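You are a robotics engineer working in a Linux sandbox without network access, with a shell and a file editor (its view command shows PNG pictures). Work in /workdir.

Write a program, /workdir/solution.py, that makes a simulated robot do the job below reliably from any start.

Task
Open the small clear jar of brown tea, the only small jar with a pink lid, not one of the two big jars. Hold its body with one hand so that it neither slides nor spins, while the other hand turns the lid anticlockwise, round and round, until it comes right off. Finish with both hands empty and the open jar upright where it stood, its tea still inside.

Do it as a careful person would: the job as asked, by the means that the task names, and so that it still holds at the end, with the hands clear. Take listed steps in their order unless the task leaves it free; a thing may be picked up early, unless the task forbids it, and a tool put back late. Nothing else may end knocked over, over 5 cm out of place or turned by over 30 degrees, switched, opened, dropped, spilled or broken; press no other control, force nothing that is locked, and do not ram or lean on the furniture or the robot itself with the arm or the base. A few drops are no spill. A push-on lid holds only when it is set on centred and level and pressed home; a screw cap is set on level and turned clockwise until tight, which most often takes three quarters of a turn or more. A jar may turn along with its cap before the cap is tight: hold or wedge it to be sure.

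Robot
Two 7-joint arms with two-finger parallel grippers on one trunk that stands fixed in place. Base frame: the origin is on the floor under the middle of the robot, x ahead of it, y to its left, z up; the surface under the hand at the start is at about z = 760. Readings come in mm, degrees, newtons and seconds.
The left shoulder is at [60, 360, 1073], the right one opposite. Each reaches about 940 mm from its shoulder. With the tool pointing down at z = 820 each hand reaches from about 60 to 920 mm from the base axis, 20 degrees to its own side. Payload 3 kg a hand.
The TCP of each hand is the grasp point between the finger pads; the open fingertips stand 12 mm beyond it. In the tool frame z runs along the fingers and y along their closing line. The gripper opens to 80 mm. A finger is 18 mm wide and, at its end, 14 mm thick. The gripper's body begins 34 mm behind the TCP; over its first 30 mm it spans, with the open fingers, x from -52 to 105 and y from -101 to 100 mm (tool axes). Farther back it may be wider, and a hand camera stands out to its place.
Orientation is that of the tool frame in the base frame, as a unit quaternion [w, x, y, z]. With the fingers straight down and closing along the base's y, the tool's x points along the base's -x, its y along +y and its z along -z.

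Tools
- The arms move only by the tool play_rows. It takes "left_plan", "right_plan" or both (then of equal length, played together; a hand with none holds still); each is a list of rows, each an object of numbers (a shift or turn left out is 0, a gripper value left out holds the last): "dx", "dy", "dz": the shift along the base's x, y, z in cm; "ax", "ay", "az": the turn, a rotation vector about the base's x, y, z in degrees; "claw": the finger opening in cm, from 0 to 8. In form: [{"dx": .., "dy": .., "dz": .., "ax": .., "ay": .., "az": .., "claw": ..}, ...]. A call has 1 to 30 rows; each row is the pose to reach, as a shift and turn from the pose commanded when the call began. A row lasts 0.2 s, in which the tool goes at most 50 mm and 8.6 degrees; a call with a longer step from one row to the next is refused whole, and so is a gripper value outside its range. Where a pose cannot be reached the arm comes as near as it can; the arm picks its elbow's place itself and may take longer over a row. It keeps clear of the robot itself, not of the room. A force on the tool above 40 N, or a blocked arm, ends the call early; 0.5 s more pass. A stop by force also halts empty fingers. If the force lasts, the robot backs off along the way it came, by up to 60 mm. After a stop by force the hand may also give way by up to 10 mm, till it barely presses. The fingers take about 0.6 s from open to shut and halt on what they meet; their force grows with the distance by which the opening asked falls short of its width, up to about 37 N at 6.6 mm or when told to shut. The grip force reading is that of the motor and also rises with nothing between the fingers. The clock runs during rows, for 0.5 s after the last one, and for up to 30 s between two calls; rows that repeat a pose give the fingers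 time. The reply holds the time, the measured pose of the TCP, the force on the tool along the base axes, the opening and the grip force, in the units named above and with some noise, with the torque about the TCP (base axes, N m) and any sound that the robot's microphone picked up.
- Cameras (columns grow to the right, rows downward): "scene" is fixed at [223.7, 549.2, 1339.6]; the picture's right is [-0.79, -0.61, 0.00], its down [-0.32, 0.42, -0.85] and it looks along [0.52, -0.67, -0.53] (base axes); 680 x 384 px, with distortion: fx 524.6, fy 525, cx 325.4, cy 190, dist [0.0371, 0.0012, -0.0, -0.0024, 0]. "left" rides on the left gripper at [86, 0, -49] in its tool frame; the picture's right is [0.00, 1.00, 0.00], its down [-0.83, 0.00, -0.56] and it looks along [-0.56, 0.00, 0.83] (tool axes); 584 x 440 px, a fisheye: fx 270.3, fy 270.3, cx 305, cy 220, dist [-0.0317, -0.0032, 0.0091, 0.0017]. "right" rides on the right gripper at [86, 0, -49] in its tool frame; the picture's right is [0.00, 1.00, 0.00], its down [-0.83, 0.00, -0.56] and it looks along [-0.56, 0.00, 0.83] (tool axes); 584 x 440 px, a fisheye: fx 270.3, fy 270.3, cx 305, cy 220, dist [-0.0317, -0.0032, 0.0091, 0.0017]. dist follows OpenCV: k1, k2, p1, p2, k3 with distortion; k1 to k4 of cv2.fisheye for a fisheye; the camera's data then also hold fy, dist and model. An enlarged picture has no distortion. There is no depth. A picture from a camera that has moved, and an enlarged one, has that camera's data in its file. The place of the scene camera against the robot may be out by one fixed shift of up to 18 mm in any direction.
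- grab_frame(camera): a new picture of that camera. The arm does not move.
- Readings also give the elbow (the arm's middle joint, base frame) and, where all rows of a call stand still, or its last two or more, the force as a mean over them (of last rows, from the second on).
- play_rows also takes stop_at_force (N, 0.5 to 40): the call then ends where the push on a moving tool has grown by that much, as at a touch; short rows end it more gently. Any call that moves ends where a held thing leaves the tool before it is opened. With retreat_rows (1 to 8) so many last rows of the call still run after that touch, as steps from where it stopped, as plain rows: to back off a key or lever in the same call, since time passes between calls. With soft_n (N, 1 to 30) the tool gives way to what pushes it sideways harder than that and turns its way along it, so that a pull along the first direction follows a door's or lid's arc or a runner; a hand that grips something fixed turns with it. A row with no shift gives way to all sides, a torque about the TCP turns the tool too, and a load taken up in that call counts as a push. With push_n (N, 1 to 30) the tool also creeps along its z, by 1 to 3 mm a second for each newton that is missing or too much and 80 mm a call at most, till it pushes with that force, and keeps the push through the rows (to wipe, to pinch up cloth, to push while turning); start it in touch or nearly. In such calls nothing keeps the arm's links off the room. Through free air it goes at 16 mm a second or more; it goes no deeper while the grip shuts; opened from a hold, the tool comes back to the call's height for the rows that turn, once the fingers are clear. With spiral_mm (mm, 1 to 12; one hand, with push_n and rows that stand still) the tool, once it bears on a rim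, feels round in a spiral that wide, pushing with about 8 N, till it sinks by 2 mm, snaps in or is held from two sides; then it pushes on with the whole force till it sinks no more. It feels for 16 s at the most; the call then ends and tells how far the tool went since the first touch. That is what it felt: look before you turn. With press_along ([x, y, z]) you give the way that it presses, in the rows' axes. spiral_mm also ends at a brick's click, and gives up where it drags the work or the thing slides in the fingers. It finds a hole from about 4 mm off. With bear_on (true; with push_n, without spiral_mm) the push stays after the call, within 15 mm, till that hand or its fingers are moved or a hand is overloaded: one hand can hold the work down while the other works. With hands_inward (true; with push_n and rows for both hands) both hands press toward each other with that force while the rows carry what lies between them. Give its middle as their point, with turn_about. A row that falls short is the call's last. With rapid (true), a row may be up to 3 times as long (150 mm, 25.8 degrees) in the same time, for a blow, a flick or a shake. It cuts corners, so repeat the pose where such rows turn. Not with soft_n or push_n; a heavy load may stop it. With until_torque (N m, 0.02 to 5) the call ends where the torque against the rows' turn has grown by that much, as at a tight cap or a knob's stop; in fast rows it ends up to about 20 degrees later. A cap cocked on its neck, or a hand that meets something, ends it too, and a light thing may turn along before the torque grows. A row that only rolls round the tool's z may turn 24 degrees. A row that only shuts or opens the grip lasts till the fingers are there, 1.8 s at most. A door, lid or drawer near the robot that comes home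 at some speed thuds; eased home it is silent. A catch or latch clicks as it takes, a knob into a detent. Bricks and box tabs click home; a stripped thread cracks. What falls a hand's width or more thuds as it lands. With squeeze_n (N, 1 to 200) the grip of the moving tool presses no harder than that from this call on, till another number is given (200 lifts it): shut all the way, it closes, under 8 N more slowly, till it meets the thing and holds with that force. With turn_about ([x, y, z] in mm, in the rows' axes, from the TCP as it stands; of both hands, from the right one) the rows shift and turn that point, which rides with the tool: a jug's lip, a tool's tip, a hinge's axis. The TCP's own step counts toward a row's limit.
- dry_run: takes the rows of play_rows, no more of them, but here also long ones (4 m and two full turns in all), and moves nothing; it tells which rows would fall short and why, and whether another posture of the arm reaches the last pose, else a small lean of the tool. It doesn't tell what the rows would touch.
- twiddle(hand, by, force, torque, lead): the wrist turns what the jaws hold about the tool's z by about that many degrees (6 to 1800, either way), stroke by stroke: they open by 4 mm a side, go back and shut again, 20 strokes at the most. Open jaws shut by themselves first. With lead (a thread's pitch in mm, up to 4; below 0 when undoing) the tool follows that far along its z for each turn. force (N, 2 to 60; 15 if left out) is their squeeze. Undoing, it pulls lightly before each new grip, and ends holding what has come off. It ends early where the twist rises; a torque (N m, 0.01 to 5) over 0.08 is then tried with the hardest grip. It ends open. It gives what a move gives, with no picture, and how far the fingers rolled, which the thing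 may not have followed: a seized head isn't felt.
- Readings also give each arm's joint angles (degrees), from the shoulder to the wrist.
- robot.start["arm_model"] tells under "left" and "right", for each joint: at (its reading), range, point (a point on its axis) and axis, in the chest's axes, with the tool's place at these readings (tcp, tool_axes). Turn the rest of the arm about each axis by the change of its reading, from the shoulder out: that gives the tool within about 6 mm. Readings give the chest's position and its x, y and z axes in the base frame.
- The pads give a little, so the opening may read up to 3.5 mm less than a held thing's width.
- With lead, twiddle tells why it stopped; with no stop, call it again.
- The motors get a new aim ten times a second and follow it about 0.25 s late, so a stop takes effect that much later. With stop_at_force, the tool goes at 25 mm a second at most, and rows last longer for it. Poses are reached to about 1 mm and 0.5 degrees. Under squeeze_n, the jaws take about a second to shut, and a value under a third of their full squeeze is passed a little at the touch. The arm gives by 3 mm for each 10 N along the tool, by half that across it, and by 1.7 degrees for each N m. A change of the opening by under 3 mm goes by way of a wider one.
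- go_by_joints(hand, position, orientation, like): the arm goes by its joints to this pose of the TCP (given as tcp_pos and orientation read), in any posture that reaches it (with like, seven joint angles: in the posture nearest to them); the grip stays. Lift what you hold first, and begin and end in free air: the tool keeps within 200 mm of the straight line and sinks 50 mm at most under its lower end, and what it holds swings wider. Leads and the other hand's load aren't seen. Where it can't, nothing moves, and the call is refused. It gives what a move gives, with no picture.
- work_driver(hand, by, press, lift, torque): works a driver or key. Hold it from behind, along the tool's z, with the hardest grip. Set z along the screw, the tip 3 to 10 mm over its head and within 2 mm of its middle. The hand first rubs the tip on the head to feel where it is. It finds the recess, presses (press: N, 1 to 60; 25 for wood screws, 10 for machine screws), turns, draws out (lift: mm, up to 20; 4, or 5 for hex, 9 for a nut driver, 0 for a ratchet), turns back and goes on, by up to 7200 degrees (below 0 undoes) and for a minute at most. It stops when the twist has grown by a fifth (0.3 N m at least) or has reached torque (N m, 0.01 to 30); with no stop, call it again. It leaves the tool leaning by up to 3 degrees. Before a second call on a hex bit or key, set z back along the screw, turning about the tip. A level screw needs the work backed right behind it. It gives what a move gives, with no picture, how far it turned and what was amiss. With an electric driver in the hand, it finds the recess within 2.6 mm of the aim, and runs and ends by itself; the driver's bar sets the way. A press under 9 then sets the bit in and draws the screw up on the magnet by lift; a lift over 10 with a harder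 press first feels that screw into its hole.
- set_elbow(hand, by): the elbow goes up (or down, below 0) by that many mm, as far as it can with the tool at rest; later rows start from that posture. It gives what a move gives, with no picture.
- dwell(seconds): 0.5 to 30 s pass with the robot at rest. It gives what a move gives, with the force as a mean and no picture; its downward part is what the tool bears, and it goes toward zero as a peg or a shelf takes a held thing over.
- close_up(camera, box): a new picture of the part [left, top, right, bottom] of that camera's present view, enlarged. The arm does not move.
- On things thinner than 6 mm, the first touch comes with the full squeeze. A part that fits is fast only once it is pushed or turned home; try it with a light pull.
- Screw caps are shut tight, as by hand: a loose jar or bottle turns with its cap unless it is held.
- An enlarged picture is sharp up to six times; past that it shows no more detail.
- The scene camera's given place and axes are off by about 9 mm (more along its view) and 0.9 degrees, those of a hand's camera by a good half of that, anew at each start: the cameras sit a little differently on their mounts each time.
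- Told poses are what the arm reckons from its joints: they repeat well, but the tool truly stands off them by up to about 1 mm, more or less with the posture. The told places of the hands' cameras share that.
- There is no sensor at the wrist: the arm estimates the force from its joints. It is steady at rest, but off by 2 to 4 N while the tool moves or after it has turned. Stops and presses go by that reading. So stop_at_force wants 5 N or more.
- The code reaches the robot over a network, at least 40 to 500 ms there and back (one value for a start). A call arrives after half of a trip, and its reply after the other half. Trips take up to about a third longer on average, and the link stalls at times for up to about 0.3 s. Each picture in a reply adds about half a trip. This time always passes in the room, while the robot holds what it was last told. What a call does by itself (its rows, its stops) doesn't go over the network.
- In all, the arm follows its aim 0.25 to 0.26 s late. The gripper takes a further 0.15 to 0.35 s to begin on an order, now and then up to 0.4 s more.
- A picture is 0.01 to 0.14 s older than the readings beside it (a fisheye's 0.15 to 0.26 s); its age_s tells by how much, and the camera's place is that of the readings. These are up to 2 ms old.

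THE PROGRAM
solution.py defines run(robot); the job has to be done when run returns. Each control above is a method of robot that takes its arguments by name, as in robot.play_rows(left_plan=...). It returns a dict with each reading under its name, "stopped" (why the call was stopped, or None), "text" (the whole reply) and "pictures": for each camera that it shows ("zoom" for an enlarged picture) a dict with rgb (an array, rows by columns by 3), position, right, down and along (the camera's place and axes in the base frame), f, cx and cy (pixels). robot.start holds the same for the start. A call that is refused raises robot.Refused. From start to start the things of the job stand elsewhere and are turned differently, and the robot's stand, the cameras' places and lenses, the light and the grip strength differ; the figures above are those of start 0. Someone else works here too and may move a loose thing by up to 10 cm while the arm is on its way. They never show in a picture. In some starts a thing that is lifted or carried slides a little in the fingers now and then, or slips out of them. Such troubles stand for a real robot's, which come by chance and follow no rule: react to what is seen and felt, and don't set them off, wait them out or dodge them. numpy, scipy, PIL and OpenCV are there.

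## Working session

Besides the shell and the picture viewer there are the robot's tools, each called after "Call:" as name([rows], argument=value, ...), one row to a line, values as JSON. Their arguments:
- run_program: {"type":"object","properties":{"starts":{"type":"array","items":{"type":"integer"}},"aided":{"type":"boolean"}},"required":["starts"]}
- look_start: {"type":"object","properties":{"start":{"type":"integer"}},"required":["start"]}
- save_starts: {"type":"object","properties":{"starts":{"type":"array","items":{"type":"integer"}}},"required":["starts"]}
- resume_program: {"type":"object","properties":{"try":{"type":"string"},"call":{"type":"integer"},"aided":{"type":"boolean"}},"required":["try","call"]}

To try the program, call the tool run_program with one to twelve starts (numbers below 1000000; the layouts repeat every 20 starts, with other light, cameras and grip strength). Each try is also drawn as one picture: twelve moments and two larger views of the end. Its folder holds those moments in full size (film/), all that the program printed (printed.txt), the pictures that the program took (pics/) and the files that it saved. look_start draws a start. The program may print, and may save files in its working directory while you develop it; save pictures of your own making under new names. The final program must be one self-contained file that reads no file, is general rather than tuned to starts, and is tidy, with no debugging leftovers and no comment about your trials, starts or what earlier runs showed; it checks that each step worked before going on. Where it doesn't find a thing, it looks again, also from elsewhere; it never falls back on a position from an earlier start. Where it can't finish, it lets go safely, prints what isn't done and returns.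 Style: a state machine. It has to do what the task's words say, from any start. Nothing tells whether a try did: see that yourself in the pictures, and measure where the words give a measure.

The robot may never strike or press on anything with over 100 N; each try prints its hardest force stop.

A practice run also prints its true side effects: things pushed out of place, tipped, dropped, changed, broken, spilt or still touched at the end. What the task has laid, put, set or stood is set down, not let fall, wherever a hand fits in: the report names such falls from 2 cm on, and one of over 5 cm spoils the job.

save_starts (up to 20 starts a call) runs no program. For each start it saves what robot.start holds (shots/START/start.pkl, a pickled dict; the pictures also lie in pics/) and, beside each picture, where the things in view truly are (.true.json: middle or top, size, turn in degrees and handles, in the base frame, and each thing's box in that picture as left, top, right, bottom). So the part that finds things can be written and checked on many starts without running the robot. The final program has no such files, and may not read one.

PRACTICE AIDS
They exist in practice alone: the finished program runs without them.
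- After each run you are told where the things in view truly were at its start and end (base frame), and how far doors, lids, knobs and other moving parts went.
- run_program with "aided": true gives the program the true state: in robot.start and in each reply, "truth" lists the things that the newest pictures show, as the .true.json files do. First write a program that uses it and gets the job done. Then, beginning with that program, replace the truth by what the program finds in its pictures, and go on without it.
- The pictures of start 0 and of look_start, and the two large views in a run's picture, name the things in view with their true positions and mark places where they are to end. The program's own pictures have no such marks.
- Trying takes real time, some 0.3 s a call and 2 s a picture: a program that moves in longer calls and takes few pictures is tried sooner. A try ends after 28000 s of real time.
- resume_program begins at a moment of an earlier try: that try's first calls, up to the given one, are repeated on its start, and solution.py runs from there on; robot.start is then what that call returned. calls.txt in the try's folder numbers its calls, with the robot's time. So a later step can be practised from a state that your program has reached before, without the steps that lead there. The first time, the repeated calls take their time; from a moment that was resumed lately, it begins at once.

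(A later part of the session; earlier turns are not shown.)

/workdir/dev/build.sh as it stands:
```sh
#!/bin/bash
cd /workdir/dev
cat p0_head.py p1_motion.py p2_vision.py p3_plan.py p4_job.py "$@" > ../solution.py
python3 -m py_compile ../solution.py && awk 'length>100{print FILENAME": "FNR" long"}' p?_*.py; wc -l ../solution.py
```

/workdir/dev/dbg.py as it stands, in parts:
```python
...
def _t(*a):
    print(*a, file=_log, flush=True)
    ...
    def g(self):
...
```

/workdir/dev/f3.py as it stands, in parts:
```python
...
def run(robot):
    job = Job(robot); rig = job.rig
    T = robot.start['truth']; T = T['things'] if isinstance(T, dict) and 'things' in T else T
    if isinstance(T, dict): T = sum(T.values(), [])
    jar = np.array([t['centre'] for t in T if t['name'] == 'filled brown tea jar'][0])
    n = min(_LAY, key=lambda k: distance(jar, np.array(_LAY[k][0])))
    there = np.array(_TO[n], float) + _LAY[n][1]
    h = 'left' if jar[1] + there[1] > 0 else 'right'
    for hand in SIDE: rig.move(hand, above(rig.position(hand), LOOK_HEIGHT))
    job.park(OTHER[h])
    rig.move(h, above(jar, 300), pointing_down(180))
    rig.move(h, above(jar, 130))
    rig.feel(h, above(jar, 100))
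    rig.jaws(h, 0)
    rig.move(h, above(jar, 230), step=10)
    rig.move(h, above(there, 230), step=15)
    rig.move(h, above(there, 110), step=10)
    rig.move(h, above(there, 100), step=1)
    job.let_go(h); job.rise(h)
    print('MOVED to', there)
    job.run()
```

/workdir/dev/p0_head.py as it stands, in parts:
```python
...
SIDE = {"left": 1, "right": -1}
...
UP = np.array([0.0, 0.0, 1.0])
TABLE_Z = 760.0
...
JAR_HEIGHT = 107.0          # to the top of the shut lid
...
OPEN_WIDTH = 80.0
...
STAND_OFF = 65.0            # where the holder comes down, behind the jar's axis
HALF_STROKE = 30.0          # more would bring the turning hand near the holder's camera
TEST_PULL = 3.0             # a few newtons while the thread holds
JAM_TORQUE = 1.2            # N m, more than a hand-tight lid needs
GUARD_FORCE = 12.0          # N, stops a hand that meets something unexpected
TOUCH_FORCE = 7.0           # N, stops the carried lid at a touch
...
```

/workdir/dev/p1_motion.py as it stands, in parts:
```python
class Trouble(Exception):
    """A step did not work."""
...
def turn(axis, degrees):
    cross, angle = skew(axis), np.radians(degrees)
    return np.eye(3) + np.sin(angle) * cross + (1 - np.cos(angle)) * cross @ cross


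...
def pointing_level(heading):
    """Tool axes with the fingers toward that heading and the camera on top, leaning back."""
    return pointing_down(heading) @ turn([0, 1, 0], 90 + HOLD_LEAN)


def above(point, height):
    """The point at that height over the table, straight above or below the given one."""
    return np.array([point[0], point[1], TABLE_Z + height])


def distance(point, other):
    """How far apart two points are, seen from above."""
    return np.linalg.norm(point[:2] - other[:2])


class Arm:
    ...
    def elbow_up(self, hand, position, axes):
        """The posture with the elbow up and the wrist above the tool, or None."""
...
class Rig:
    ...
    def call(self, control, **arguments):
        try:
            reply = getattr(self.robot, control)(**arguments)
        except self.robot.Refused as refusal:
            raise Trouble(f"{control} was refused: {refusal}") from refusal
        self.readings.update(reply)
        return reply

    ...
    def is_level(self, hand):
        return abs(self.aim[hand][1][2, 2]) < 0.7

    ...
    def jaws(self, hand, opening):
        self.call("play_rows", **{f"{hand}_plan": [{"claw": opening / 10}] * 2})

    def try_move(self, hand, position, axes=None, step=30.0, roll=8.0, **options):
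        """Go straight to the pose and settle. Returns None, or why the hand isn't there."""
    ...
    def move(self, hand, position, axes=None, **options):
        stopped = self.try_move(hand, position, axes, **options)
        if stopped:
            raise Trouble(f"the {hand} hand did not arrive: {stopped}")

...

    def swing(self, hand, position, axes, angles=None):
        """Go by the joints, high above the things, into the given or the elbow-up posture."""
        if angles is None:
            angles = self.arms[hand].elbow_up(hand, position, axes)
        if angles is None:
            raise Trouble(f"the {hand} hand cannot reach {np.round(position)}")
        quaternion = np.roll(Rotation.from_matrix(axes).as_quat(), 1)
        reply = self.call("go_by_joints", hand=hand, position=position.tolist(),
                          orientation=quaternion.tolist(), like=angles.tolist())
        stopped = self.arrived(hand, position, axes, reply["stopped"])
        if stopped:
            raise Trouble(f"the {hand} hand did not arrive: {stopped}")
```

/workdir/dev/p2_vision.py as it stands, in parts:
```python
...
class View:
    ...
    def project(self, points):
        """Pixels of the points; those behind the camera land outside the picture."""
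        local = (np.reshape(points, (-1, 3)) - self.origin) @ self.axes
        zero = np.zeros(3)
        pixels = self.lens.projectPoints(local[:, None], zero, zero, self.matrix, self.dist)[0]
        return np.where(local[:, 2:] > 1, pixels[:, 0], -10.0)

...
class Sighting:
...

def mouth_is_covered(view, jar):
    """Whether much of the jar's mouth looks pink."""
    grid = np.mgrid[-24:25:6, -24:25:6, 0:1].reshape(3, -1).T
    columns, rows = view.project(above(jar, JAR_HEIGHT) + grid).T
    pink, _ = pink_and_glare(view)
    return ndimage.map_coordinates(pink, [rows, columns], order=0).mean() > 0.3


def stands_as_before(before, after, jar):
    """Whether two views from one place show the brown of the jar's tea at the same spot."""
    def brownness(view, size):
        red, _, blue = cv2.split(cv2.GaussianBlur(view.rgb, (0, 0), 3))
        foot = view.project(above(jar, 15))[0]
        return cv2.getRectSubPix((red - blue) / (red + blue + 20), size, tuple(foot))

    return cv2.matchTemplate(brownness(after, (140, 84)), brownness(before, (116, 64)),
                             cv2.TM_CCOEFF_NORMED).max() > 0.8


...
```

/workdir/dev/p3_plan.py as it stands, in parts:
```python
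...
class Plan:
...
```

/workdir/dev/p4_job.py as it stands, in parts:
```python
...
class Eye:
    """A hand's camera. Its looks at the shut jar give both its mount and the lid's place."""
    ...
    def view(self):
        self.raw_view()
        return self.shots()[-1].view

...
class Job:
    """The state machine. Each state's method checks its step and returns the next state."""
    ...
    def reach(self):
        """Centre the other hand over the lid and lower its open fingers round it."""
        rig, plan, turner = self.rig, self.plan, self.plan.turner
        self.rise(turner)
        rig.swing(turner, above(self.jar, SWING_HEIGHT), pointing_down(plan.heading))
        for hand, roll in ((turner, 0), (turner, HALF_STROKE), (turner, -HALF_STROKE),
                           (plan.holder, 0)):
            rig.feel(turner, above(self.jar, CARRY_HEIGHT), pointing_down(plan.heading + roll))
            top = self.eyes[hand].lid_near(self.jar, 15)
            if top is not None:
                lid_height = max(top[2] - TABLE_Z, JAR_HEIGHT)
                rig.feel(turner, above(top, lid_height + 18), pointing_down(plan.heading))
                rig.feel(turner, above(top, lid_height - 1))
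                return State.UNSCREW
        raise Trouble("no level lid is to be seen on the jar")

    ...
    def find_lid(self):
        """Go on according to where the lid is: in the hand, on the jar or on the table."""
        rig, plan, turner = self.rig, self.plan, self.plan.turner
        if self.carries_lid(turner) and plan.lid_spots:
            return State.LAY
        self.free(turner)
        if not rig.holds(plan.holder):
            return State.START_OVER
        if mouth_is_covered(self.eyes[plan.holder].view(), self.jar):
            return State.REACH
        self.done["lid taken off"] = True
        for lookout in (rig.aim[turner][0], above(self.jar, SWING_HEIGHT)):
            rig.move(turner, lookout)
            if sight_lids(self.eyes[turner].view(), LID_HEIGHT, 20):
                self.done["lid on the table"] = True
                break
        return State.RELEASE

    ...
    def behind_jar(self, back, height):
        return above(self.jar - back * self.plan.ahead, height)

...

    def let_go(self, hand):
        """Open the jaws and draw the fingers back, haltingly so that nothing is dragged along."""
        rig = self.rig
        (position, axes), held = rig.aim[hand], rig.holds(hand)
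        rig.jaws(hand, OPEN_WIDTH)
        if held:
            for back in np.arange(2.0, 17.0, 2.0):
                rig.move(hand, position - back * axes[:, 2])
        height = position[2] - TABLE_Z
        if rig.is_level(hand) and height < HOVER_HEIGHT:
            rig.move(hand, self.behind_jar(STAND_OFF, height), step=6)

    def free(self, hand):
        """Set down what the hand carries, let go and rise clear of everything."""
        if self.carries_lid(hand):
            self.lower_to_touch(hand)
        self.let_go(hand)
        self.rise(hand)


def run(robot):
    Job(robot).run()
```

```bash
cd /workdir/dev && python3 - <<'EOF'
s=open('p4_job.py').read()
old=s[s.index('    def let_go(self, hand):'):s.index('    def free(self, hand):')]
new='''    def let_go(self, hand):
        """Open the jaws, and draw the fingers off the jar or the lid if they are round it."""
        rig = self.rig
        position = rig.aim[hand][0]
        height = position[2] - TABLE_Z
        rig.jaws(hand, OPEN_WIDTH)
        if height > JAR_HEIGHT + 20:
            return
        if not rig.is_level(hand):
            self.leave_lid(hand)
        elif distance(position, self.jar) < STAND_OFF - 10:
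            rig.rock(hand, self.behind_jar(STAND_OFF, height))

    def leave_lid(self, hand):
        """Raise the open fingers. Should the lid come along, put it back and rock it off."""
        rig = self.rig
        spot = rig.aim[hand][0]
        for _ in range(3):
            rig.try_move(hand, spot + 45 * UP, step=3, stop_at_force=GUARD_FORCE)
            if not covered_by_lid(self.eyes[hand].view(), rig.position(hand)):
                return
            rig.try_move(hand, spot, step=3, stop_at_force=TOUCH_FORCE)
            rig.rock(hand, rig.aim[hand][0])
        raise Trouble("the lid clings to a finger")

'''
s=s.replace(old,new)
s=s.replace("mouth_is_covered(self.eyes[plan.holder].view(), self.jar)","covered_by_lid(self.eyes[plan.holder].view(), above(self.jar, JAR_HEIGHT))")
s=s.replace("above(top, lid_height - 1)","above(top, lid_height + 1)")
open('p4_job.py','w').write(s)

v=open('p2_vision.py').read()
v=v.replace('''def mouth_is_covered(view, jar):
    """Whether much of the jar's mouth looks pink."""''','''def covered_by_lid(view, point):
    """Whether much of a level patch round the point looks pink."""''').replace("view.project(above(jar, JAR_HEIGHT) + grid)","view.project(point + grid)")
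v=v.replace("brownness(after, (140, 84))","brownness(after, (152, 96))")
open('p2_vision.py','w').write(v)

m=open('p1_motion.py').read()
m=m.replace('''    def swing(self, hand, position, axes, angles=None):
        """Go by the joints, high above the things, into the given or the elbow-up posture."""
        if angles is None:
            angles = self.arms[hand].elbow_up(hand, position, axes)
''','''    def rock(self, hand, position):
        """Move slowly, nodding about the closing line, which sheds what clings to a pad."""
        start, axes = self.aim[hand]
        nods = max(2, round(np.linalg.norm(position - start) / 7))
        for index, point in enumerate(np.linspace(start, position, 2 * nods + 1)):
            self.move(hand, point, axes @ turn([0, -1, 0], NOD * (index % 2)), roll=2)

    def swing(self, hand, position, axes):
        """Go by the joints, high above the things, into the elbow-up posture."""
        angles = self.arms[hand].elbow_up(hand, position, axes)
''')
open('p1_motion.py','w').write(m)
h=open('p0_head.py').read()
h=h.replace("TEST_PULL = 3.0 ","NOD = 5.0                   # of open fingers that are worked free\nTEST_PULL = 3.0 ")
open('p0_head.py','w').write(h)
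EOF
grep -n "mouth_is\|angles=" p?_*.py
cat > e13.py <<'EOF'

np.set_printoptions(precision=1,suppress=True,linewidth=200)
def run(robot):
    job=Job(robot); rig=job.rig; h=min(SIDE,key=lambda k:rig.position(k)[2])
    job.eyes={k:Eye(rig,k) for k in SIDE}
    def tr():
        o=rig.call('grab_frame',camera=h)
        return np.array([[*t['centre'],t['yaw'],t['tilt']] for t in o['truth'] if 'filled brown' in t['name']][0])
    p,A=rig.aim[h]; j0=tr()
    job.plan=Plan(h,np.degrees(np.arctan2(A[1,2],A[0,2])),[]); job.jar=above(p+7.5*job.plan.ahead,107)
    job.let_go(h); print(tr()-j0)
EOF
./build.sh e13.py
```

```text
1054 ../solution.py
```

Call:
resume_program(try="019_start108", call=11, aided=true)

```text
start 108: the program ran to its end; ended at 56 s after 12 calls; force stops 0; side effects: pack was pushed out of place; picture: runs/028_start108/film.png
truly, at the start (base frame, mm): filled brown tea jar middle [669.0, 14.0, 812.0], turned -13.0 degrees; tongs middle [561.0, 255.0, 775.0], turned -90.0 degrees; dial middle [550.0, -300.0, 808.0], turned to 0.0 degrees (shut 0.0, open 355.0); small screw lid middle [669.0, 14.0, 860.0], turned -13.0 degrees; open packing jar middle [775.0, -215.0, 812.0], turned -75.0 degrees; kitchen timer middle [550.0, -300.0, 777.0], turned -90.0 degrees; small screw lid middle [710.0, -140.0, 767.0], turned -90.0 degrees; syrup pump middle [953.0, -130.0, 924.0], slid to -0.0 (shut 0.0, open 13.0); wide funnel middle [890.0, -285.0, 798.0], turned -90.0 degrees; tea scoop middle [795.0, -400.0, 777.0], turned -8.0 degrees; stalk tray middle [916.0, 264.0, 782.0], turned -90.0 degrees
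truly, at the end (base frame, mm): filled brown tea jar middle [676.0, -249.0, 812.0], turned -19.0 degrees; small screw lid middle [676.0, -249.0, 860.0], turned -19.0 degrees; open packing jar middle [775.0, -215.0, 812.0], turned -75.0 degrees; dial middle [550.0, -300.0, 808.0], turned to 0.0 degrees (shut 0.0, open 355.0); small screw lid middle [710.0, -140.0, 767.0], turned -90.0 degrees; kitchen timer middle [550.0, -300.0, 777.0], turned -90.0 degrees; tea scoop middle [795.0, -400.0, 777.0], turned -8.0 degrees; wide funnel middle [890.0, -285.0, 798.0], turned -90.0 degrees; syrup pump middle [953.0, -130.0, 924.0], slid to -0.0 (shut 0.0, open 13.0); syrup bottle middle [970.0, -130.0, 826.0], turned -90.0 degrees; small screw lid middle [1015.0, -250.0, 860.0], turned -75.0 degrees; empty capped jar middle [1015.0, -250.0, 812.0], turned -75.0 degrees; scale tare button middle [871.0, 35.0, 777.0], slid to -0.0 (shut 0.0, open 2.0); scale power button middle [893.0, 35.0, 777.0], slid to -0.0 (shut 0.0, open 2.0); small screw lid middle [1015.0, -440.0, 860.0], turned -101.0 degrees; filled herb tea jar middle [1015.0, -440.0, 812.0], turned -101.0 degrees
truly, parts that move: dial turns from 0 (shut) to 355 (open) degrees: 0 at the start, 0 to 0 on the way, 0 at the end; syrup pump slides from 0 (shut) to 13 (open) mm: -0 at the start, -0 to -0 on the way, -0 at the end; scale tare button slides from 0 (shut) to 2 (open) mm: -0 at the start, -0 to -0 on the way, -0 at the end; scale power button slides from 0 (shut) to 2 (open) mm: -0 at the start, -0 to -0 on the way, -0 at the end
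[ 4. -2. -1. -6.  0.]
```

Call:
resume_program(try="019_start105", call=11, aided=true)

```text
start 105: the program ran to its end; ended at 63 s after 19 calls; force stops 0; side effects: pack was pushed out of place; picture: runs/029_start105/film.png
truly, at the start (base frame, mm): filled brown tea jar middle [388.0, -35.0, 812.0], turned -106.0 degrees; dial middle [500.0, -250.0, 808.0], turned to 0.0 degrees (shut 0.0, open 355.0); kitchen timer middle [500.0, -250.0, 777.0], turned -90.0 degrees; open packing jar middle [725.0, -165.0, 812.0], turned -75.0 degrees; scale tare button middle [821.0, 86.0, 777.0], slid to -0.0 (shut 0.0, open 2.0); tea scoop middle [745.0, -350.0, 777.0], turned -8.0 degrees; small screw lid middle [388.0, -35.0, 860.0], turned -106.0 degrees; tongs middle [511.0, 305.0, 775.0], turned -90.0 degrees; small screw lid middle [660.0, -90.0, 767.0], turned -90.0 degrees; stalk tray middle [866.0, 315.0, 782.0], turned -90.0 degrees; syrup pump middle [903.0, -80.0, 924.0], slid to -0.0 (shut 0.0, open 13.0); filter bag pack middle [931.0, 112.0, 797.0]; weighing tub middle [933.0, 112.0, 803.0], turned -92.0 degrees; kitchen scale middle [909.0, 100.0, 770.0], turned -90.0 degrees; wide funnel middle [840.0, -235.0, 798.0], turned -90.0 degrees; ikat cloth middle [1053.0, 210.0, 1099.0], its own corners [[1058.0, 808.0, 770.0], [1053.0, -416.0, 768.0], [1056.0, -430.0, 1422.0], [1056.0, 923.0, 1422.0]], 3% lying open
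truly, at the end (base frame, mm): filled brown tea jar middle [559.0, -119.0, 812.0], turned -102.0 degrees; small screw lid middle [559.0, -119.0, 860.0], turned -102.0 degrees; dial middle [500.0, -250.0, 808.0], turned to 0.0 degrees (shut 0.0, open 355.0); small screw lid middle [660.0, -90.0, 767.0], turned -90.0 degrees; kitchen timer middle [500.0, -250.0, 777.0], turned -90.0 degrees; open packing jar middle [725.0, -165.0, 812.0], turned -75.0 degrees; tea scoop middle [745.0, -350.0, 777.0], turned -8.0 degrees; wide funnel middle [840.0, -235.0, 798.0], turned -90.0 degrees; syrup pump middle [903.0, -80.0, 924.0], slid to -0.0 (shut 0.0, open 13.0); scale tare button middle [821.0, 86.0, 777.0], slid to -0.0 (shut 0.0, open 2.0); syrup bottle middle [920.0, -80.0, 826.0], turned -90.0 degrees; tongs middle [511.0, 305.0, 775.0], turned -90.0 degrees; small screw lid middle [965.0, -200.0, 860.0], turned -75.0 degrees; empty capped jar middle [965.0, -200.0, 812.0], turned -75.0 degrees; kitchen scale middle [909.0, 100.0, 770.0], turned -90.0 degrees; stalk end middle [652.0, 348.0, 761.0], turned 60.0 degrees
truly, parts that move: dial turns from 0 (shut) to 355 (open) degrees: 0 at the start, 0 to 0 on the way, 0 at the end; scale tare button slides from 0 (shut) to 2 (open) mm: -0 at the start, -0 to -0 on the way, -0 at the end; syrup pump slides from 0 (shut) to 13 (open) mm: -0 at the start, -0 to -0 on the way, -0 at the end
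[ 2.  2. -1.  4.  0.]
```

Call:
resume_program(try="008_start1", call=80, aided=true)

```text
start 1: the program ran to its end; ended at 200 s after 19 calls; force stops 0; side effects: none; picture: runs/030_start1/film.png
truly, at the start (base frame, mm): filled brown tea jar middle [425.0, -150.0, 812.0], turned 19.0 degrees; small screw lid middle [425.0, -150.0, 860.0], turned 19.0 degrees; dial middle [500.0, -300.0, 808.0], turned to 0.0 degrees (shut 0.0, open 355.0); kitchen timer middle [500.0, -300.0, 777.0], turned -90.0 degrees; small screw lid middle [660.0, -140.0, 767.0], turned -90.0 degrees; open packing jar middle [725.0, -215.0, 812.0], turned -75.0 degrees; syrup pump middle [903.0, -130.0, 924.0], slid to -0.0 (shut 0.0, open 13.0); tongs middle [511.0, 255.0, 775.0], turned -90.0 degrees; tea scoop middle [745.0, -400.0, 777.0], turned -8.0 degrees
truly, at the end (base frame, mm): filled brown tea jar middle [425.0, -150.0, 812.0], turned 18.0 degrees; dial middle [500.0, -300.0, 808.0], turned to 0.0 degrees (shut 0.0, open 355.0); kitchen timer middle [500.0, -300.0, 777.0], turned -90.0 degrees; small screw lid middle [570.0, 0.0, 767.0], turned -75.0 degrees; small screw lid middle [660.0, -140.0, 767.0], turned -90.0 degrees; open packing jar middle [725.0, -215.0, 812.0], turned -75.0 degrees; scale tare button middle [821.0, 36.0, 777.0], slid to -0.0 (shut 0.0, open 2.0); syrup pump middle [903.0, -130.0, 924.0], slid to -0.0 (shut 0.0, open 13.0); tongs middle [511.0, 255.0, 775.0], turned -90.0 degrees; scale power button middle [843.0, 36.0, 777.0], slid to -0.0 (shut 0.0, open 2.0); stalk end middle [652.0, 298.0, 761.0], turned 60.0 degrees; syrup bottle middle [920.0, -130.0, 826.0], turned -90.0 degrees; filter bag pack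 middle [931.0, 62.0, 797.0]; kitchen scale middle [909.0, 50.0, 770.0], turned -90.0 degrees; weighing tub middle [933.0, 62.0, 803.0], turned -92.0 degrees
truly, parts that move: dial turns from 0 (shut) to 355 (open) degrees: 0 at the start, 0 to 0 on the way, 0 at the end; syrup pump slides from 0 (shut) to 13 (open) mm: -0 at the start, -0 to -0 on the way, -0 at the end; scale tare button slides from 0 (shut) to 2 (open) mm: -0 at the start, -0 to -0 on the way, -0 at the end; scale power button slides from 0 (shut) to 2 (open) mm: -0 at the start, -0 to -0 on the way, -0 at the end
[ 0.  0. -1.  0.  0.]
```

```bash
cd /workdir/dev && sed -i 's/        for _ in range(3):\n            rig.try_move(hand, spot + 45/X/' p4_job.py && python3 - <<'EOF'
s=open('p4_job.py').read()
s=s.replace("for _ in range(3):\n            rig.try_move(hand, spot + 45","for _ in range(4):\n            rig.try_move(hand, spot + 45")
open('p4_job.py','w').write(s)
f=open('f3.py').read()
f=f.replace("job = Job(robot); rig = job.rig","job = Job(robot); rig = job.rig; job.eyes={k:Eye(rig,k) for k in SIDE}")
open('f3.py','w').write(f)
EOF
./build.sh dbg.py f3.py
```

```text
1118 ../solution.py
```

Call:
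run_program(starts=[105,108,106,111,112,117], aided=true)

```text
start 105: the program ran to its end; ended at 258 s after 128 calls; force stops 0; side effects: pack was pushed out of place; picture: runs/031_start105/film.png
truly, at the start (base frame, mm): filled brown tea jar middle [388.0, -35.0, 812.0], turned -106.0 degrees; dial middle [500.0, -250.0, 808.0], turned to 0.0 degrees (shut 0.0, open 355.0); kitchen timer middle [500.0, -250.0, 777.0], turned -90.0 degrees; open packing jar middle [725.0, -165.0, 812.0], turned -75.0 degrees; scale tare button middle [821.0, 86.0, 777.0], slid to -0.0 (shut 0.0, open 2.0); tea scoop middle [745.0, -350.0, 777.0], turned -8.0 degrees; small screw lid middle [388.0, -35.0, 860.0], turned -106.0 degrees; tongs middle [511.0, 305.0, 775.0], turned -90.0 degrees; small screw lid middle [660.0, -90.0, 767.0], turned -90.0 degrees; stalk tray middle [866.0, 315.0, 782.0], turned -90.0 degrees; syrup pump middle [903.0, -80.0, 924.0], slid to -0.0 (shut 0.0, open 13.0); filter bag pack middle [931.0, 112.0, 797.0]; weighing tub middle [933.0, 112.0, 803.0], turned -92.0 degrees; kitchen scale middle [909.0, 100.0, 770.0], turned -90.0 degrees; wide funnel middle [840.0, -235.0, 798.0], turned -90.0 degrees; ikat cloth middle [1053.0, 210.0, 1099.0], its own corners [[1058.0, 808.0, 770.0], [1053.0, -416.0, 768.0], [1056.0, -430.0, 1422.0], [1056.0, 923.0, 1422.0]], 3% lying open
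truly, at the end (base frame, mm): filled brown tea jar middle [560.0, -118.0, 812.0], turned -102.0 degrees; small screw lid middle [427.0, -437.0, 767.0], turned 167.0 degrees; dial middle [500.0, -250.0, 808.0], turned to 0.0 degrees (shut 0.0, open 355.0); kitchen timer middle [500.0, -250.0, 777.0], turned -90.0 degrees; small screw lid middle [660.0, -90.0, 767.0], turned -90.0 degrees; open packing jar middle [725.0, -165.0, 812.0], turned -75.0 degrees; batch card middle [685.0, -600.0, 761.0], turned -87.0 degrees; syrup pump middle [903.0, -80.0, 924.0], slid to -0.0 (shut 0.0, open 13.0); tea scoop middle [745.0, -350.0, 777.0], turned -8.0 degrees
truly, parts that move: dial turns from 0 (shut) to 355 (open) degrees: 0 at the start, 0 to 0 on the way, 0 at the end; scale tare button slides from 0 (shut) to 2 (open) mm: -0 at the start, -0 to -0 on the way, -0 at the end; syrup pump slides from 0 (shut) to 13 (open) mm: -0 at the start, -0 to -0 on the way, -0 at the end; scale power button slides from 0 (shut) to 2 (open) mm: -0 at the start, -0 to -0 on the way, -0 at the end
MOVED to [ 557. -121.]
[ 558.5 -118.9  867.1] left -20.0 [ 426.4 -437.9]
Done: lid taken off, lid on the table, open jar standing.

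start 108: the program ran to its end; ended at 299 s after 127 calls; force stops 0; side effects: pack was pushed out of place; picture: runs/031_start108/film.png
truly, at the start (base frame, mm): filled brown tea jar middle [669.0, 14.0, 812.0], turned -13.0 degrees; tongs middle [561.0, 255.0, 775.0], turned -90.0 degrees; dial middle [550.0, -300.0, 808.0], turned to 0.0 degrees (shut 0.0, open 355.0); small screw lid middle [669.0, 14.0, 860.0], turned -13.0 degrees; open packing jar middle [775.0, -215.0, 812.0], turned -75.0 degrees; kitchen timer middle [550.0, -300.0, 777.0], turned -90.0 degrees; small screw lid middle [710.0, -140.0, 767.0], turned -90.0 degrees; syrup pump middle [953.0, -130.0, 924.0], slid to -0.0 (shut 0.0, open 13.0); wide funnel middle [890.0, -285.0, 798.0], turned -90.0 degrees; tea scoop middle [795.0, -400.0, 777.0], turned -8.0 degrees; stalk tray middle [916.0, 264.0, 782.0], turned -90.0 degrees
truly, at the end (base frame, mm): filled brown tea jar middle [676.0, -249.0, 812.0], turned -22.0 degrees; open packing jar middle [775.0, -215.0, 812.0], turned -75.0 degrees; small screw lid middle [488.0, -478.0, 767.0], turned -112.0 degrees; dial middle [550.0, -300.0, 808.0], turned to 0.0 degrees (shut 0.0, open 355.0); small screw lid middle [710.0, -140.0, 767.0], turned -90.0 degrees; kitchen timer middle [550.0, -300.0, 777.0], turned -90.0 degrees; syrup pump middle [953.0, -130.0, 924.0], slid to -0.0 (shut 0.0, open 13.0); wide funnel middle [890.0, -285.0, 798.0], turned -90.0 degrees; tea scoop middle [795.0, -400.0, 777.0], turned -8.0 degrees; syrup bottle middle [970.0, -130.0, 826.0], turned -90.0 degrees; small screw lid middle [1015.0, -250.0, 860.0], turned -75.0 degrees; batch card middle [735.0, -650.0, 761.0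], turned -87.0 degrees; empty capped jar middle [1015.0, -250.0, 812.0], turned -75.0 degrees
truly, parts that move: dial turns from 0 (shut) to 355 (open) degrees: 0 at the start, 0 to 0 on the way, 0 at the end; syrup pump slides from 0 (shut) to 13 (open) mm: -0 at the start, -0 to -0 on the way, -0 at the end; scale tare button slides from 0 (shut) to 2 (open) mm: -0 at the start, -0 to -0 on the way, -0 at the end; scale power button slides from 0 (shut) to 2 (open) mm: -0 at the start, -0 to -0 on the way, -0 at the end
MOVED to [ 672. -247.]
[ 676.2 -249.8  867.3] left -70.0 [ 487.9 -477.9]
Done: lid taken off, lid on the table, open jar standing.

start 106: the program ran to its end; ended at 260 s after 121 calls; force stops 0; side effects: pack was pushed out of place; picture: runs/031_start106/film.png
truly, at the start (base frame, mm): filled brown tea jar middle [509.0, -194.0, 812.0], turned -11.0 degrees; small screw lid middle [509.0, -194.0, 860.0], turned -11.0 degrees; dial middle [600.0, -300.0, 808.0], turned to 0.0 degrees (shut 0.0, open 355.0); kitchen timer middle [600.0, -300.0, 777.0], turned -90.0 degrees; small screw lid middle [760.0, -140.0, 767.0], turned -90.0 degrees; tongs middle [611.0, 255.0, 775.0], turned -90.0 degrees
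truly, at the end (base frame, mm): filled brown tea jar middle [689.0, 200.0, 812.0], turned -15.0 degrees; small screw lid middle [528.0, 487.0, 767.0], turned -107.0 degrees; tongs middle [611.0, 255.0, 775.0], turned -90.0 degrees; leaf crumb middle [758.0, 570.0, 761.0], turned 10.0 degrees; stalk end middle [740.0, 664.0, 761.0], turned 10.0 degrees; small screw lid middle [760.0, -140.0, 767.0], turned -90.0 degrees; stalk tray middle [966.0, 265.0, 782.0], turned -90.0 degrees; leaf crumb middle [795.0, 625.0, 761.0], turned -70.0 degrees; syrup pump middle [1003.0, -130.0, 924.0], slid to -0.0 (shut 0.0, open 13.0); filter bag pack middle [1031.0, 62.0, 797.0]; weighing tub middle [1033.0, 62.0, 803.0], turned -92.0 degrees; kitchen scale middle [1009.0, 50.0, 770.0], turned -90.0 degrees
truly, parts that move: dial turns from 0 (shut) to 355 (open) degrees: 0 at the start, 0 to 0 on the way, 0 at the end; scale tare button slides from 0 (shut) to 2 (open) mm: -0 at the start, -0 to -0 on the way, -0 at the end; scale power button slides from 0 (shut) to 2 (open) mm: -0 at the start, -0 to -0 on the way, -0 at the end; syrup pump slides from 0 (shut) to 13 (open) mm: -0 at the start, -0 to -0 on the way, -0 at the end
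MOVED to [692. 199.]
[690.4 199.5 867. ] right 80.0 [527.8 487.1]
Done: lid taken off, lid on the table, open jar standing.

start 111: the program ran to its end; ended at 297 s after 121 calls; force stops 0; side effects: none; picture: runs/031_start111/film.png
truly, at the start (base frame, mm): filled brown tea jar middle [634.0, 139.0, 812.0], turned -79.0 degrees; dial middle [550.0, -200.0, 808.0], turned to 0.0 degrees (shut 0.0, open 355.0); kitchen timer middle [550.0, -200.0, 777.0], turned -90.0 degrees; tongs middle [561.0, 355.0, 775.0], turned -90.0 degrees; open packing jar middle [775.0, -115.0, 812.0], turned -75.0 degrees; small screw lid middle [710.0, -40.0, 767.0], turned -90.0 degrees; small screw lid middle [634.0, 139.0, 860.0], turned -79.0 degrees; tea scoop middle [795.0, -300.0, 777.0], turned -8.0 degrees; wide funnel middle [890.0, -185.0, 798.0], turned -90.0 degrees; syrup pump middle [953.0, -30.0, 924.0], slid to -0.0 (shut 0.0, open 13.0); stalk end middle [689.0, 592.0, 761.0], turned -55.0 degrees
truly, at the end (base frame, mm): filled brown tea jar middle [707.0, 179.0, 812.0], turned -78.0 degrees; small screw lid middle [456.0, 577.0, 767.0], turned -167.0 degrees; leaf crumb middle [750.0, 220.0, 761.0], turned -80.0 degrees; leaf crumb middle [715.0, 320.0, 761.0], turned 30.0 degrees; tongs middle [561.0, 355.0, 775.0], turned -90.0 degrees; small screw lid middle [710.0, -40.0, 767.0], turned -90.0 degrees; scale tare button middle [871.0, 136.0, 777.0], slid to -0.0 (shut 0.0, open 2.0); stalk end middle [689.0, 592.0, 761.0], turned -55.0 degrees; stalk end middle [702.0, 398.0, 761.0], turned 60.0 degrees; leaf crumb middle [702.0, 540.0, 761.0], turned 70.0 degrees; syrup pump middle [953.0, -30.0, 924.0], slid to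 -0.0 (shut 0.0, open 13.0); leaf crumb middle [708.0, 670.0, 761.0], turned 10.0 degrees; open packing jar middle [775.0, -115.0, 812.0], turned -75.0 degrees; leaf crumb middle [722.0, 460.0, 761.0], turned -40.0 degrees; stalk end middle [690.0, 764.0, 761.0], turned 10.0 degrees; filter bag pack middle [981.0, 162.0, 797.0]
truly, parts that move: dial turns from 0 (shut) to 355 (open) degrees: 0 at the start, 0 to 0 on the way, 0 at the end; syrup pump slides from 0 (shut) to 13 (open) mm: -0 at the start, -0 to -0 on the way, -0 at the end; scale tare button slides from 0 (shut) to 2 (open) mm: -0 at the start, -0 to -0 on the way, -0 at the end; scale power button slides from 0 (shut) to 2 (open) mm: -0 at the start, -0 to -0 on the way, -0 at the end
MOVED to [707. 180.]
[707.3 179.  867. ] right 10.0 [454.5 576.2]
Done: lid taken off, lid on the table, open jar standing.

start 112: the program ran to its end; ended at 250 s after 121 calls; force stops 0; side effects: none; picture: runs/031_start112/film.png
truly, at the start (base frame, mm): filled brown tea jar middle [624.0, 121.0, 812.0], turned 159.0 degrees; open packing jar middle [725.0, -165.0, 812.0], turned -75.0 degrees; dial middle [500.0, -250.0, 808.0], turned to 0.0 degrees (shut 0.0, open 355.0); small screw lid middle [660.0, -90.0, 767.0], turned -90.0 degrees; syrup pump middle [903.0, -80.0, 924.0], slid to -0.0 (shut 0.0, open 13.0); tongs middle [511.0, 305.0, 775.0], turned -90.0 degrees; kitchen timer middle [500.0, -250.0, 777.0], turned -90.0 degrees; wide funnel middle [840.0, -235.0, 798.0], turned -90.0 degrees; tea scoop middle [745.0, -350.0, 777.0], turned -8.0 degrees; small screw lid middle [624.0, 121.0, 860.0], turned 159.0 degrees; small screw lid middle [965.0, -200.0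, 860.0], turned -75.0 degrees; syrup bottle middle [920.0, -80.0, 826.0], turned -90.0 degrees; empty capped jar middle [965.0, -200.0, 812.0], turned -75.0 degrees; small screw lid middle [965.0, -390.0, 860.0], turned -101.0 degrees; scale tare button middle [821.0, 85.0, 777.0], slid to -0.0 (shut 0.0, open 2.0); filled herb tea jar middle [965.0, -390.0, 812.0], turned -101.0 degrees
truly, at the end (base frame, mm): filled brown tea jar middle [591.0, 129.0, 812.0], turned 159.0 degrees; small screw lid middle [428.0, 543.0, 767.0], turned 69.0 degrees; tongs middle [511.0, 305.0, 775.0], turned -90.0 degrees; leaf crumb middle [700.0, 170.0, 761.0], turned -80.0 degrees; leaf crumb middle [665.0, 270.0, 761.0], turned 30.0 degrees; stalk end middle [639.0, 541.0, 761.0], turned -55.0 degrees; leaf crumb middle [652.0, 490.0, 761.0], turned 70.0 degrees; small screw lid middle [660.0, -90.0, 767.0], turned -90.0 degrees; leaf crumb middle [658.0, 620.0, 761.0], turned 10.0 degrees; stalk end middle [652.0, 348.0, 761.0], turned 60.0 degrees; stalk end middle [640.0, 714.0, 761.0], turned 10.0 degrees; leaf crumb middle [672.0, 410.0, 761.0], turned -40.0 degrees; scale tare button middle [821.0, 85.0, 777.0], slid to -0.0 (shut 0.0, open 2.0); leaf crumb middle [695.0, 675.0, 761.0], turned -70.0 degrees; open packing jar middle [725.0, -165.0, 812.0], turned -75.0 degrees; dial middle [500.0, -250.0, 808.0], turned to 0.0 degrees (shut 0.0, open 355.0)
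truly, parts that move: dial turns from 0 (shut) to 355 (open) degrees: 0 at the start, 0 to 0 on the way, 0 at the end; syrup pump slides from 0 (shut) to 13 (open) mm: -0 at the start, -0 to -0 on the way, -0 at the end; scale tare button slides from 0 (shut) to 2 (open) mm: -0 at the start, -0 to -0 on the way, -0 at the end; scale power button slides from 0 (shut) to 2 (open) mm: -0 at the start, -0 to -0 on the way, -0 at the end
MOVED to [590. 130.]
[590.1 129.9 867.1] right 10.0 [425.9 542.6]
Done: lid taken off, lid on the table, open jar standing.

start 117: the program crashed; ended at 16 s after 8 calls; force stops 0; side effects: none; picture: runs/031_start117/film.png
truly, at the start (base frame, mm): filled brown tea jar middle [579.0, 1.0, 812.0], turned 178.0 degrees; dial middle [600.0, -300.0, 808.0], turned to 0.0 degrees (shut 0.0, open 355.0); tongs middle [611.0, 255.0, 775.0], turned -90.0 degrees; kitchen timer middle [600.0, -300.0, 777.0], turned -90.0 degrees; small screw lid middle [579.0, 1.0, 860.0], turned 178.0 degrees; stalk end middle [752.0, 298.0, 761.0], turned 60.0 degrees; open packing jar middle [825.0, -215.0, 812.0], turned -75.0 degrees; small screw lid middle [760.0, -140.0, 767.0], turned -90.0 degrees; tea scoop middle [845.0, -400.0, 777.0], turned -8.0 degrees
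truly, at the end (base frame, mm): filled brown tea jar middle [579.0, 7.0, 812.0], turned 177.0 degrees; small screw lid middle [579.0, 7.0, 860.0], turned 177.0 degrees; small screw lid middle [760.0, -140.0, 767.0], turned -90.0 degrees; tongs middle [611.0, 255.0, 775.0], turned -90.0 degrees; dial middle [600.0, -300.0, 808.0], turned to 0.0 degrees (shut 0.0, open 355.0); kitchen timer middle [600.0, -300.0, 777.0], turned -90.0 degrees; open packing jar middle [825.0, -215.0, 812.0], turned -75.0 degrees; stalk end middle [752.0, 298.0, 761.0], turned 60.0 degrees; syrup pump middle [1003.0, -130.0, 924.0], slid to -0.0 (shut 0.0, open 13.0)
truly, parts that move: dial turns from 0 (shut) to 355 (open) degrees: 0 at the start, 0 to 0 on the way, 0 at the end; syrup pump slides from 0 (shut) to 13 (open) mm: -0 at the start, -0 to -0 on the way, -0 at the end
Traceback (most recent call last):
  File "solution.py", line 1112, in run
    rig.move(h, above(jar, 230), step=10)
    ~~~~~~~~^^^^^^^^^^^^^^^^^^^^^^^^^^^^^
  File "solution.py", line 235, in move
    raise Trouble(f"the {hand} hand did not arrive: {stopped}")
<run_path>.Trouble: the left hand did not arrive: stopped in row 9 (left hand): the held thing left the tool; the commanded pose is now the measured one
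```

```bash
cd /workdir/dev && python3 - <<'EOF'
d=open('dbg.py').read()
d=d.replace("    return r\nRig.call","    if control == 'grab_frame' and r.get('truth'):\n        _t('   TRUTH', [(t['name'][:6], t['centre'], t['yaw'], t['tilt']) for t in r['truth'] if 'filled brown' in t['name'] or 'screw lid' in t['name'] and t['yaw'] not in (-90, -75, -101) and t['centre'][0] < 900])\n    return r\nRig.call")
open('dbg.py','w').write(d)
EOF
cat > e14.py <<'EOF'

np.set_printoptions(precision=0,suppress=True,linewidth=200)
def run(robot):
    job=Job(robot); rig=job.rig; h=[k for k in SIDE if rig.is_level(k)][0]
    def tr():
        o=rig.call('grab_frame',camera=h)
        return np.array([[*t['centre'],t['yaw'],t['tilt']] for t in o['truth'] if 'filled brown' in t['name']][0])
    ax=rig.aim[h][1]; head=head0=np.degrees(np.arctan2(ax[1,2],ax[0,2]))
    j=tr(); out=[]; g=np.random.default_rng(2)
    for k in range(40):
        F=turn(UP,head); fw=F[:,0]; p=rig.aim[h][0]; rel=(j[3]-head)%30-15
        rig.jaws(h,80); rig.rock(h,p-29*fw)
        j2=tr(); d=j2-j; d[:3]=d[:3]@F
        out.append('%.1f'%rel+(str(d.round().astype(int)) if np.abs(d).max()>1.4 else ''))
        j=j2
        if j[4]>5: break
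        head=j[3]-15-(g.uniform(2.5,5) if k%2 else g.uniform(5,25)); head=head0+(head-head0+15)%30-15
        fw=turn(UP,head)[:,0]; c=j[:3]+[0.3,0,0]
        rig.move(h,above(c-37.5*fw,73),pointing_level(head),step=6)
        rig.move(h,above(c-7.5*fw,73),step=5)
        rig.jaws(h,0); j2=tr(); d=j2-j
        if np.abs(d).max()>1.4: out.append('in'+str(d.round().astype(int)))
        j=j2
    print(' '.join(out))
EOF
./build.sh e14.py
```

```text
1067 ../solution.py
```

Call:
resume_program(try="018_start7", call=91, aided=true)

```text
start 7: the program ran to its end; ended at 901 s after 561 calls; force stops 0; side effects: pack is still touched; picture: runs/032_start7/film.png
truly, at the start (base frame, mm): filled brown tea jar middle [498.0, 176.0, 812.0], turned -80.0 degrees; tongs middle [611.0, 305.0, 775.0], turned -90.0 degrees; small screw lid middle [498.0, 176.0, 860.0], turned -80.0 degrees; small screw lid middle [760.0, -90.0, 767.0], turned -90.0 degrees; dial middle [600.0, -250.0, 808.0], turned to 0.0 degrees (shut 0.0, open 355.0); kitchen timer middle [600.0, -250.0, 777.0], turned -90.0 degrees; open packing jar middle [825.0, -165.0, 812.0], turned -75.0 degrees
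truly, at the end (base frame, mm): filled brown tea jar middle [508.0, 147.0, 812.0], turned -87.0 degrees; tongs middle [611.0, 305.0, 775.0], turned -90.0 degrees; small screw lid middle [658.0, 568.0, 767.0], turned -180.0 degrees; stalk end middle [739.0, 541.0, 761.0], turned -55.0 degrees; leaf crumb middle [758.0, 620.0, 761.0], turned 10.0 degrees; stalk end middle [740.0, 714.0, 761.0], turned 10.0 degrees; stalk end middle [752.0, 348.0, 761.0], turned 60.0 degrees; leaf crumb middle [795.0, 675.0, 761.0], turned -70.0 degrees; leaf crumb middle [772.0, 410.0, 761.0], turned -40.0 degrees; small screw lid middle [760.0, -90.0, 767.0], turned -90.0 degrees; leaf jar middle [888.0, 791.0, 886.0], turned -78.0 degrees; herb tray middle [941.0, 544.0, 782.0], turned -90.0 degrees; dial middle [600.0, -250.0, 808.0], turned to 0.0 degrees (shut 0.0, open 355.0); kitchen timer middle [600.0, -250.0, 777.0], turned -90.0 degrees; scale tare button middle [921.0, 85.0, 777.0], slid to -0.0 (shut 0.0, open 2.0); scale power button middle [943.0, 85.0, 777.0], slid to -0.0 (shut 0.0, open 2.0)
truly, parts that move: dial turns from 0 (shut) to 355 (open) degrees: 0 at the start, 0 to 0 on the way, 0 at the end; scale tare button slides from 0 (shut) to 2 (open) mm: -0 at the start, -0 to -0 on the way, -0 at the end; scale power button slides from 0 (shut) to 2 (open) mm: -0 at the start, -0 to -0 on the way, -0 at the end
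-15.0 10.2 3.2 -8.7 2.7 -13.0 4.3[ 1 -3  0 -1  0] 8.8 2.6 10.5 4.1[ 0 -2  0 -1  0] -13.8 2.9 13.7 4.2 13.5 4.1 -5.7 4.2 12.8 3.0[ 0 -2 -1  1  0] 11.9 3.8 in[ 0 -2  1  0  0] -7.2 4.4 10.4 4.8 14.4 4.2 7.1 2.8 8.0 4.7 -12.4 4.6 -12.1 3.5 -14.7 4.0 -7.8
```

```bash
cd /workdir/dev && ./build.sh dbg.py
```

```text
1092 ../solution.py
```

Call:
run_program(starts=[117], aided=true)

```text
start 117: the program ran to its end; ended at 200 s after 105 calls; force stops 0; side effects: none; picture: runs/033_start117/film.png
truly, at the start (base frame, mm): filled brown tea jar middle [579.0, 1.0, 812.0], turned 178.0 degrees; dial middle [600.0, -300.0, 808.0], turned to 0.0 degrees (shut 0.0, open 355.0); tongs middle [611.0, 255.0, 775.0], turned -90.0 degrees; kitchen timer middle [600.0, -300.0, 777.0], turned -90.0 degrees; small screw lid middle [579.0, 1.0, 860.0], turned 178.0 degrees; stalk end middle [752.0, 298.0, 761.0], turned 60.0 degrees; open packing jar middle [825.0, -215.0, 812.0], turned -75.0 degrees; small screw lid middle [760.0, -140.0, 767.0], turned -90.0 degrees; tea scoop middle [845.0, -400.0, 777.0], turned -8.0 degrees
truly, at the end (base frame, mm): filled brown tea jar middle [579.0, 0.0, 812.0], turned 178.0 degrees; small screw lid middle [715.0, 16.0, 767.0], turned 88.0 degrees; small screw lid middle [760.0, -140.0, 767.0], turned -90.0 degrees; scale tare button middle [921.0, 35.0, 777.0], slid to -0.0 (shut 0.0, open 2.0); syrup pump middle [1003.0, -130.0, 924.0], slid to -0.0 (shut 0.0, open 13.0); open packing jar middle [825.0, -215.0, 812.0], turned -75.0 degrees; scale power button middle [943.0, 35.0, 777.0], slid to -0.0 (shut 0.0, open 2.0); tongs middle [611.0, 255.0, 775.0], turned -90.0 degrees; dial middle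 [600.0, -300.0, 808.0], turned to 0.0 degrees (shut 0.0, open 355.0); stalk end middle [752.0, 298.0, 761.0], turned 60.0 degrees; filter bag pack middle [1031.0, 62.0, 797.0]; weighing tub middle [1033.0, 62.0, 803.0], turned -92.0 degrees; syrup bottle middle [1020.0, -130.0, 826.0], turned -90.0 degrees; kitchen scale middle [1009.0, 50.0, 770.0], turned -90.0 degrees; kitchen timer middle [600.0, -300.0, 777.0], turned -90.0 degrees; stalk tray middle [966.0, 264.0, 782.0], turned -90.0 degrees
truly, parts that move: dial turns from 0 (shut) to 355 (open) degrees: 0 at the start, 0 to 0 on the way, 0 at the end; syrup pump slides from 0 (shut) to 13 (open) mm: -0 at the start, -0 to -0 on the way, -0 at the end; scale tare button slides from 0 (shut) to 2 (open) mm: -0 at the start, -0 to -0 on the way, -0 at the end; scale power button slides from 0 (shut) to 2 (open) mm: -0 at the start, -0 to -0 on the way, -0 at the end
[579.    0.9 867.1] right -0.0 [714.   15.9]
Done: lid taken off, lid on the table, open jar standing.
```

```bash
cd /workdir/dev && ./build.sh && sed -n 1,52p ../solution.py && python3 - <<'EOF'
import ast,re
src=open('/workdir/solution.py').read(); t=ast.parse(src)
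names=[n.name for n in ast.walk(t) if isinstance(n,(ast.FunctionDef,ast.ClassDef))]+[x.id for n in t.body if isinstance(n,ast.Assign) for x in n.targets]
print('unused',[n for n in names if len(re.findall(r'\b'+n+r'\b',src))<2])
EOF
python3 -m pyflakes ../solution.py 2>&1 | head
```

```text
1043 ../solution.py
"""Open the small tea jar with the pink lid.

One hand grips the body from the side. The other unscrews the lid from above in
short anticlockwise strokes and lays it on a free patch of the table. The jar is
only 4 mm narrower than the open jaws, so each hand camera is first calibrated
on the lid itself. Lengths are in mm and angles in degrees, in the base frame.
"""
import copy
from dataclasses import dataclass
from enum import Enum, auto
from typing import NamedTuple

import cv2
import numpy as np
from scipy import ndimage
from scipy.optimize import least_squares
from scipy.spatial.transform import Rotation

SIDE = {"left": 1, "right": -1}
OTHER = {"left": "right", "right": "left"}
UP = np.array([0.0, 0.0, 1.0])

TABLE_Z = 760.0
JAR_RADIUS = 37.5           # of body and lid alike
JAR_HEIGHT = 107.0          # to the top of the shut lid
LID_HEIGHT = 14.5
LID_BEVEL = 1.5
THREAD_PITCH = 4.0
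GRIPPED_WIDTH = 74.0        # what the opening reads on the body or the lid
OPEN_WIDTH = 80.0

# Heights of a TCP over the table.
HOLD_HEIGHT = 73.0
CARRY_HEIGHT = 150.0        # the lid in the fingers is clear of the jar's top
HOVER_HEIGHT = 185.0        # all of a hand is clear of the jar's top
SWING_HEIGHT = 290.0        # the same, however the hand turns
LOOK_HEIGHT = 360.0

HOLD_BACK = 7.5             # the holder's TCP stops short of the jar's axis, to spare its palm
HOLD_LEAN = 2.0             # leans the holder's camera away from the turning hand
STAND_OFF = 65.0            # where the holder comes down, behind the jar's axis
HALF_STROKE = 30.0          # more would bring the turning hand near the holder's camera
NOD = 5.0                   # of open fingers that are worked free
TEST_PULL = 3.0             # a few newtons while the thread holds
JAM_TORQUE = 1.2            # N m, more than a hand-tight lid needs
GUARD_FORCE = 12.0          # N, stops a hand that meets something unexpected
TOUCH_FORCE = 7.0           # N, stops the carried lid at a touch
MAX_STROKES = 10            # before the lid is looked at again
MAX_TROUBLES = 8


class Trouble(Exception):
unused ['force']
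python3.13: No module named pyflakes
```

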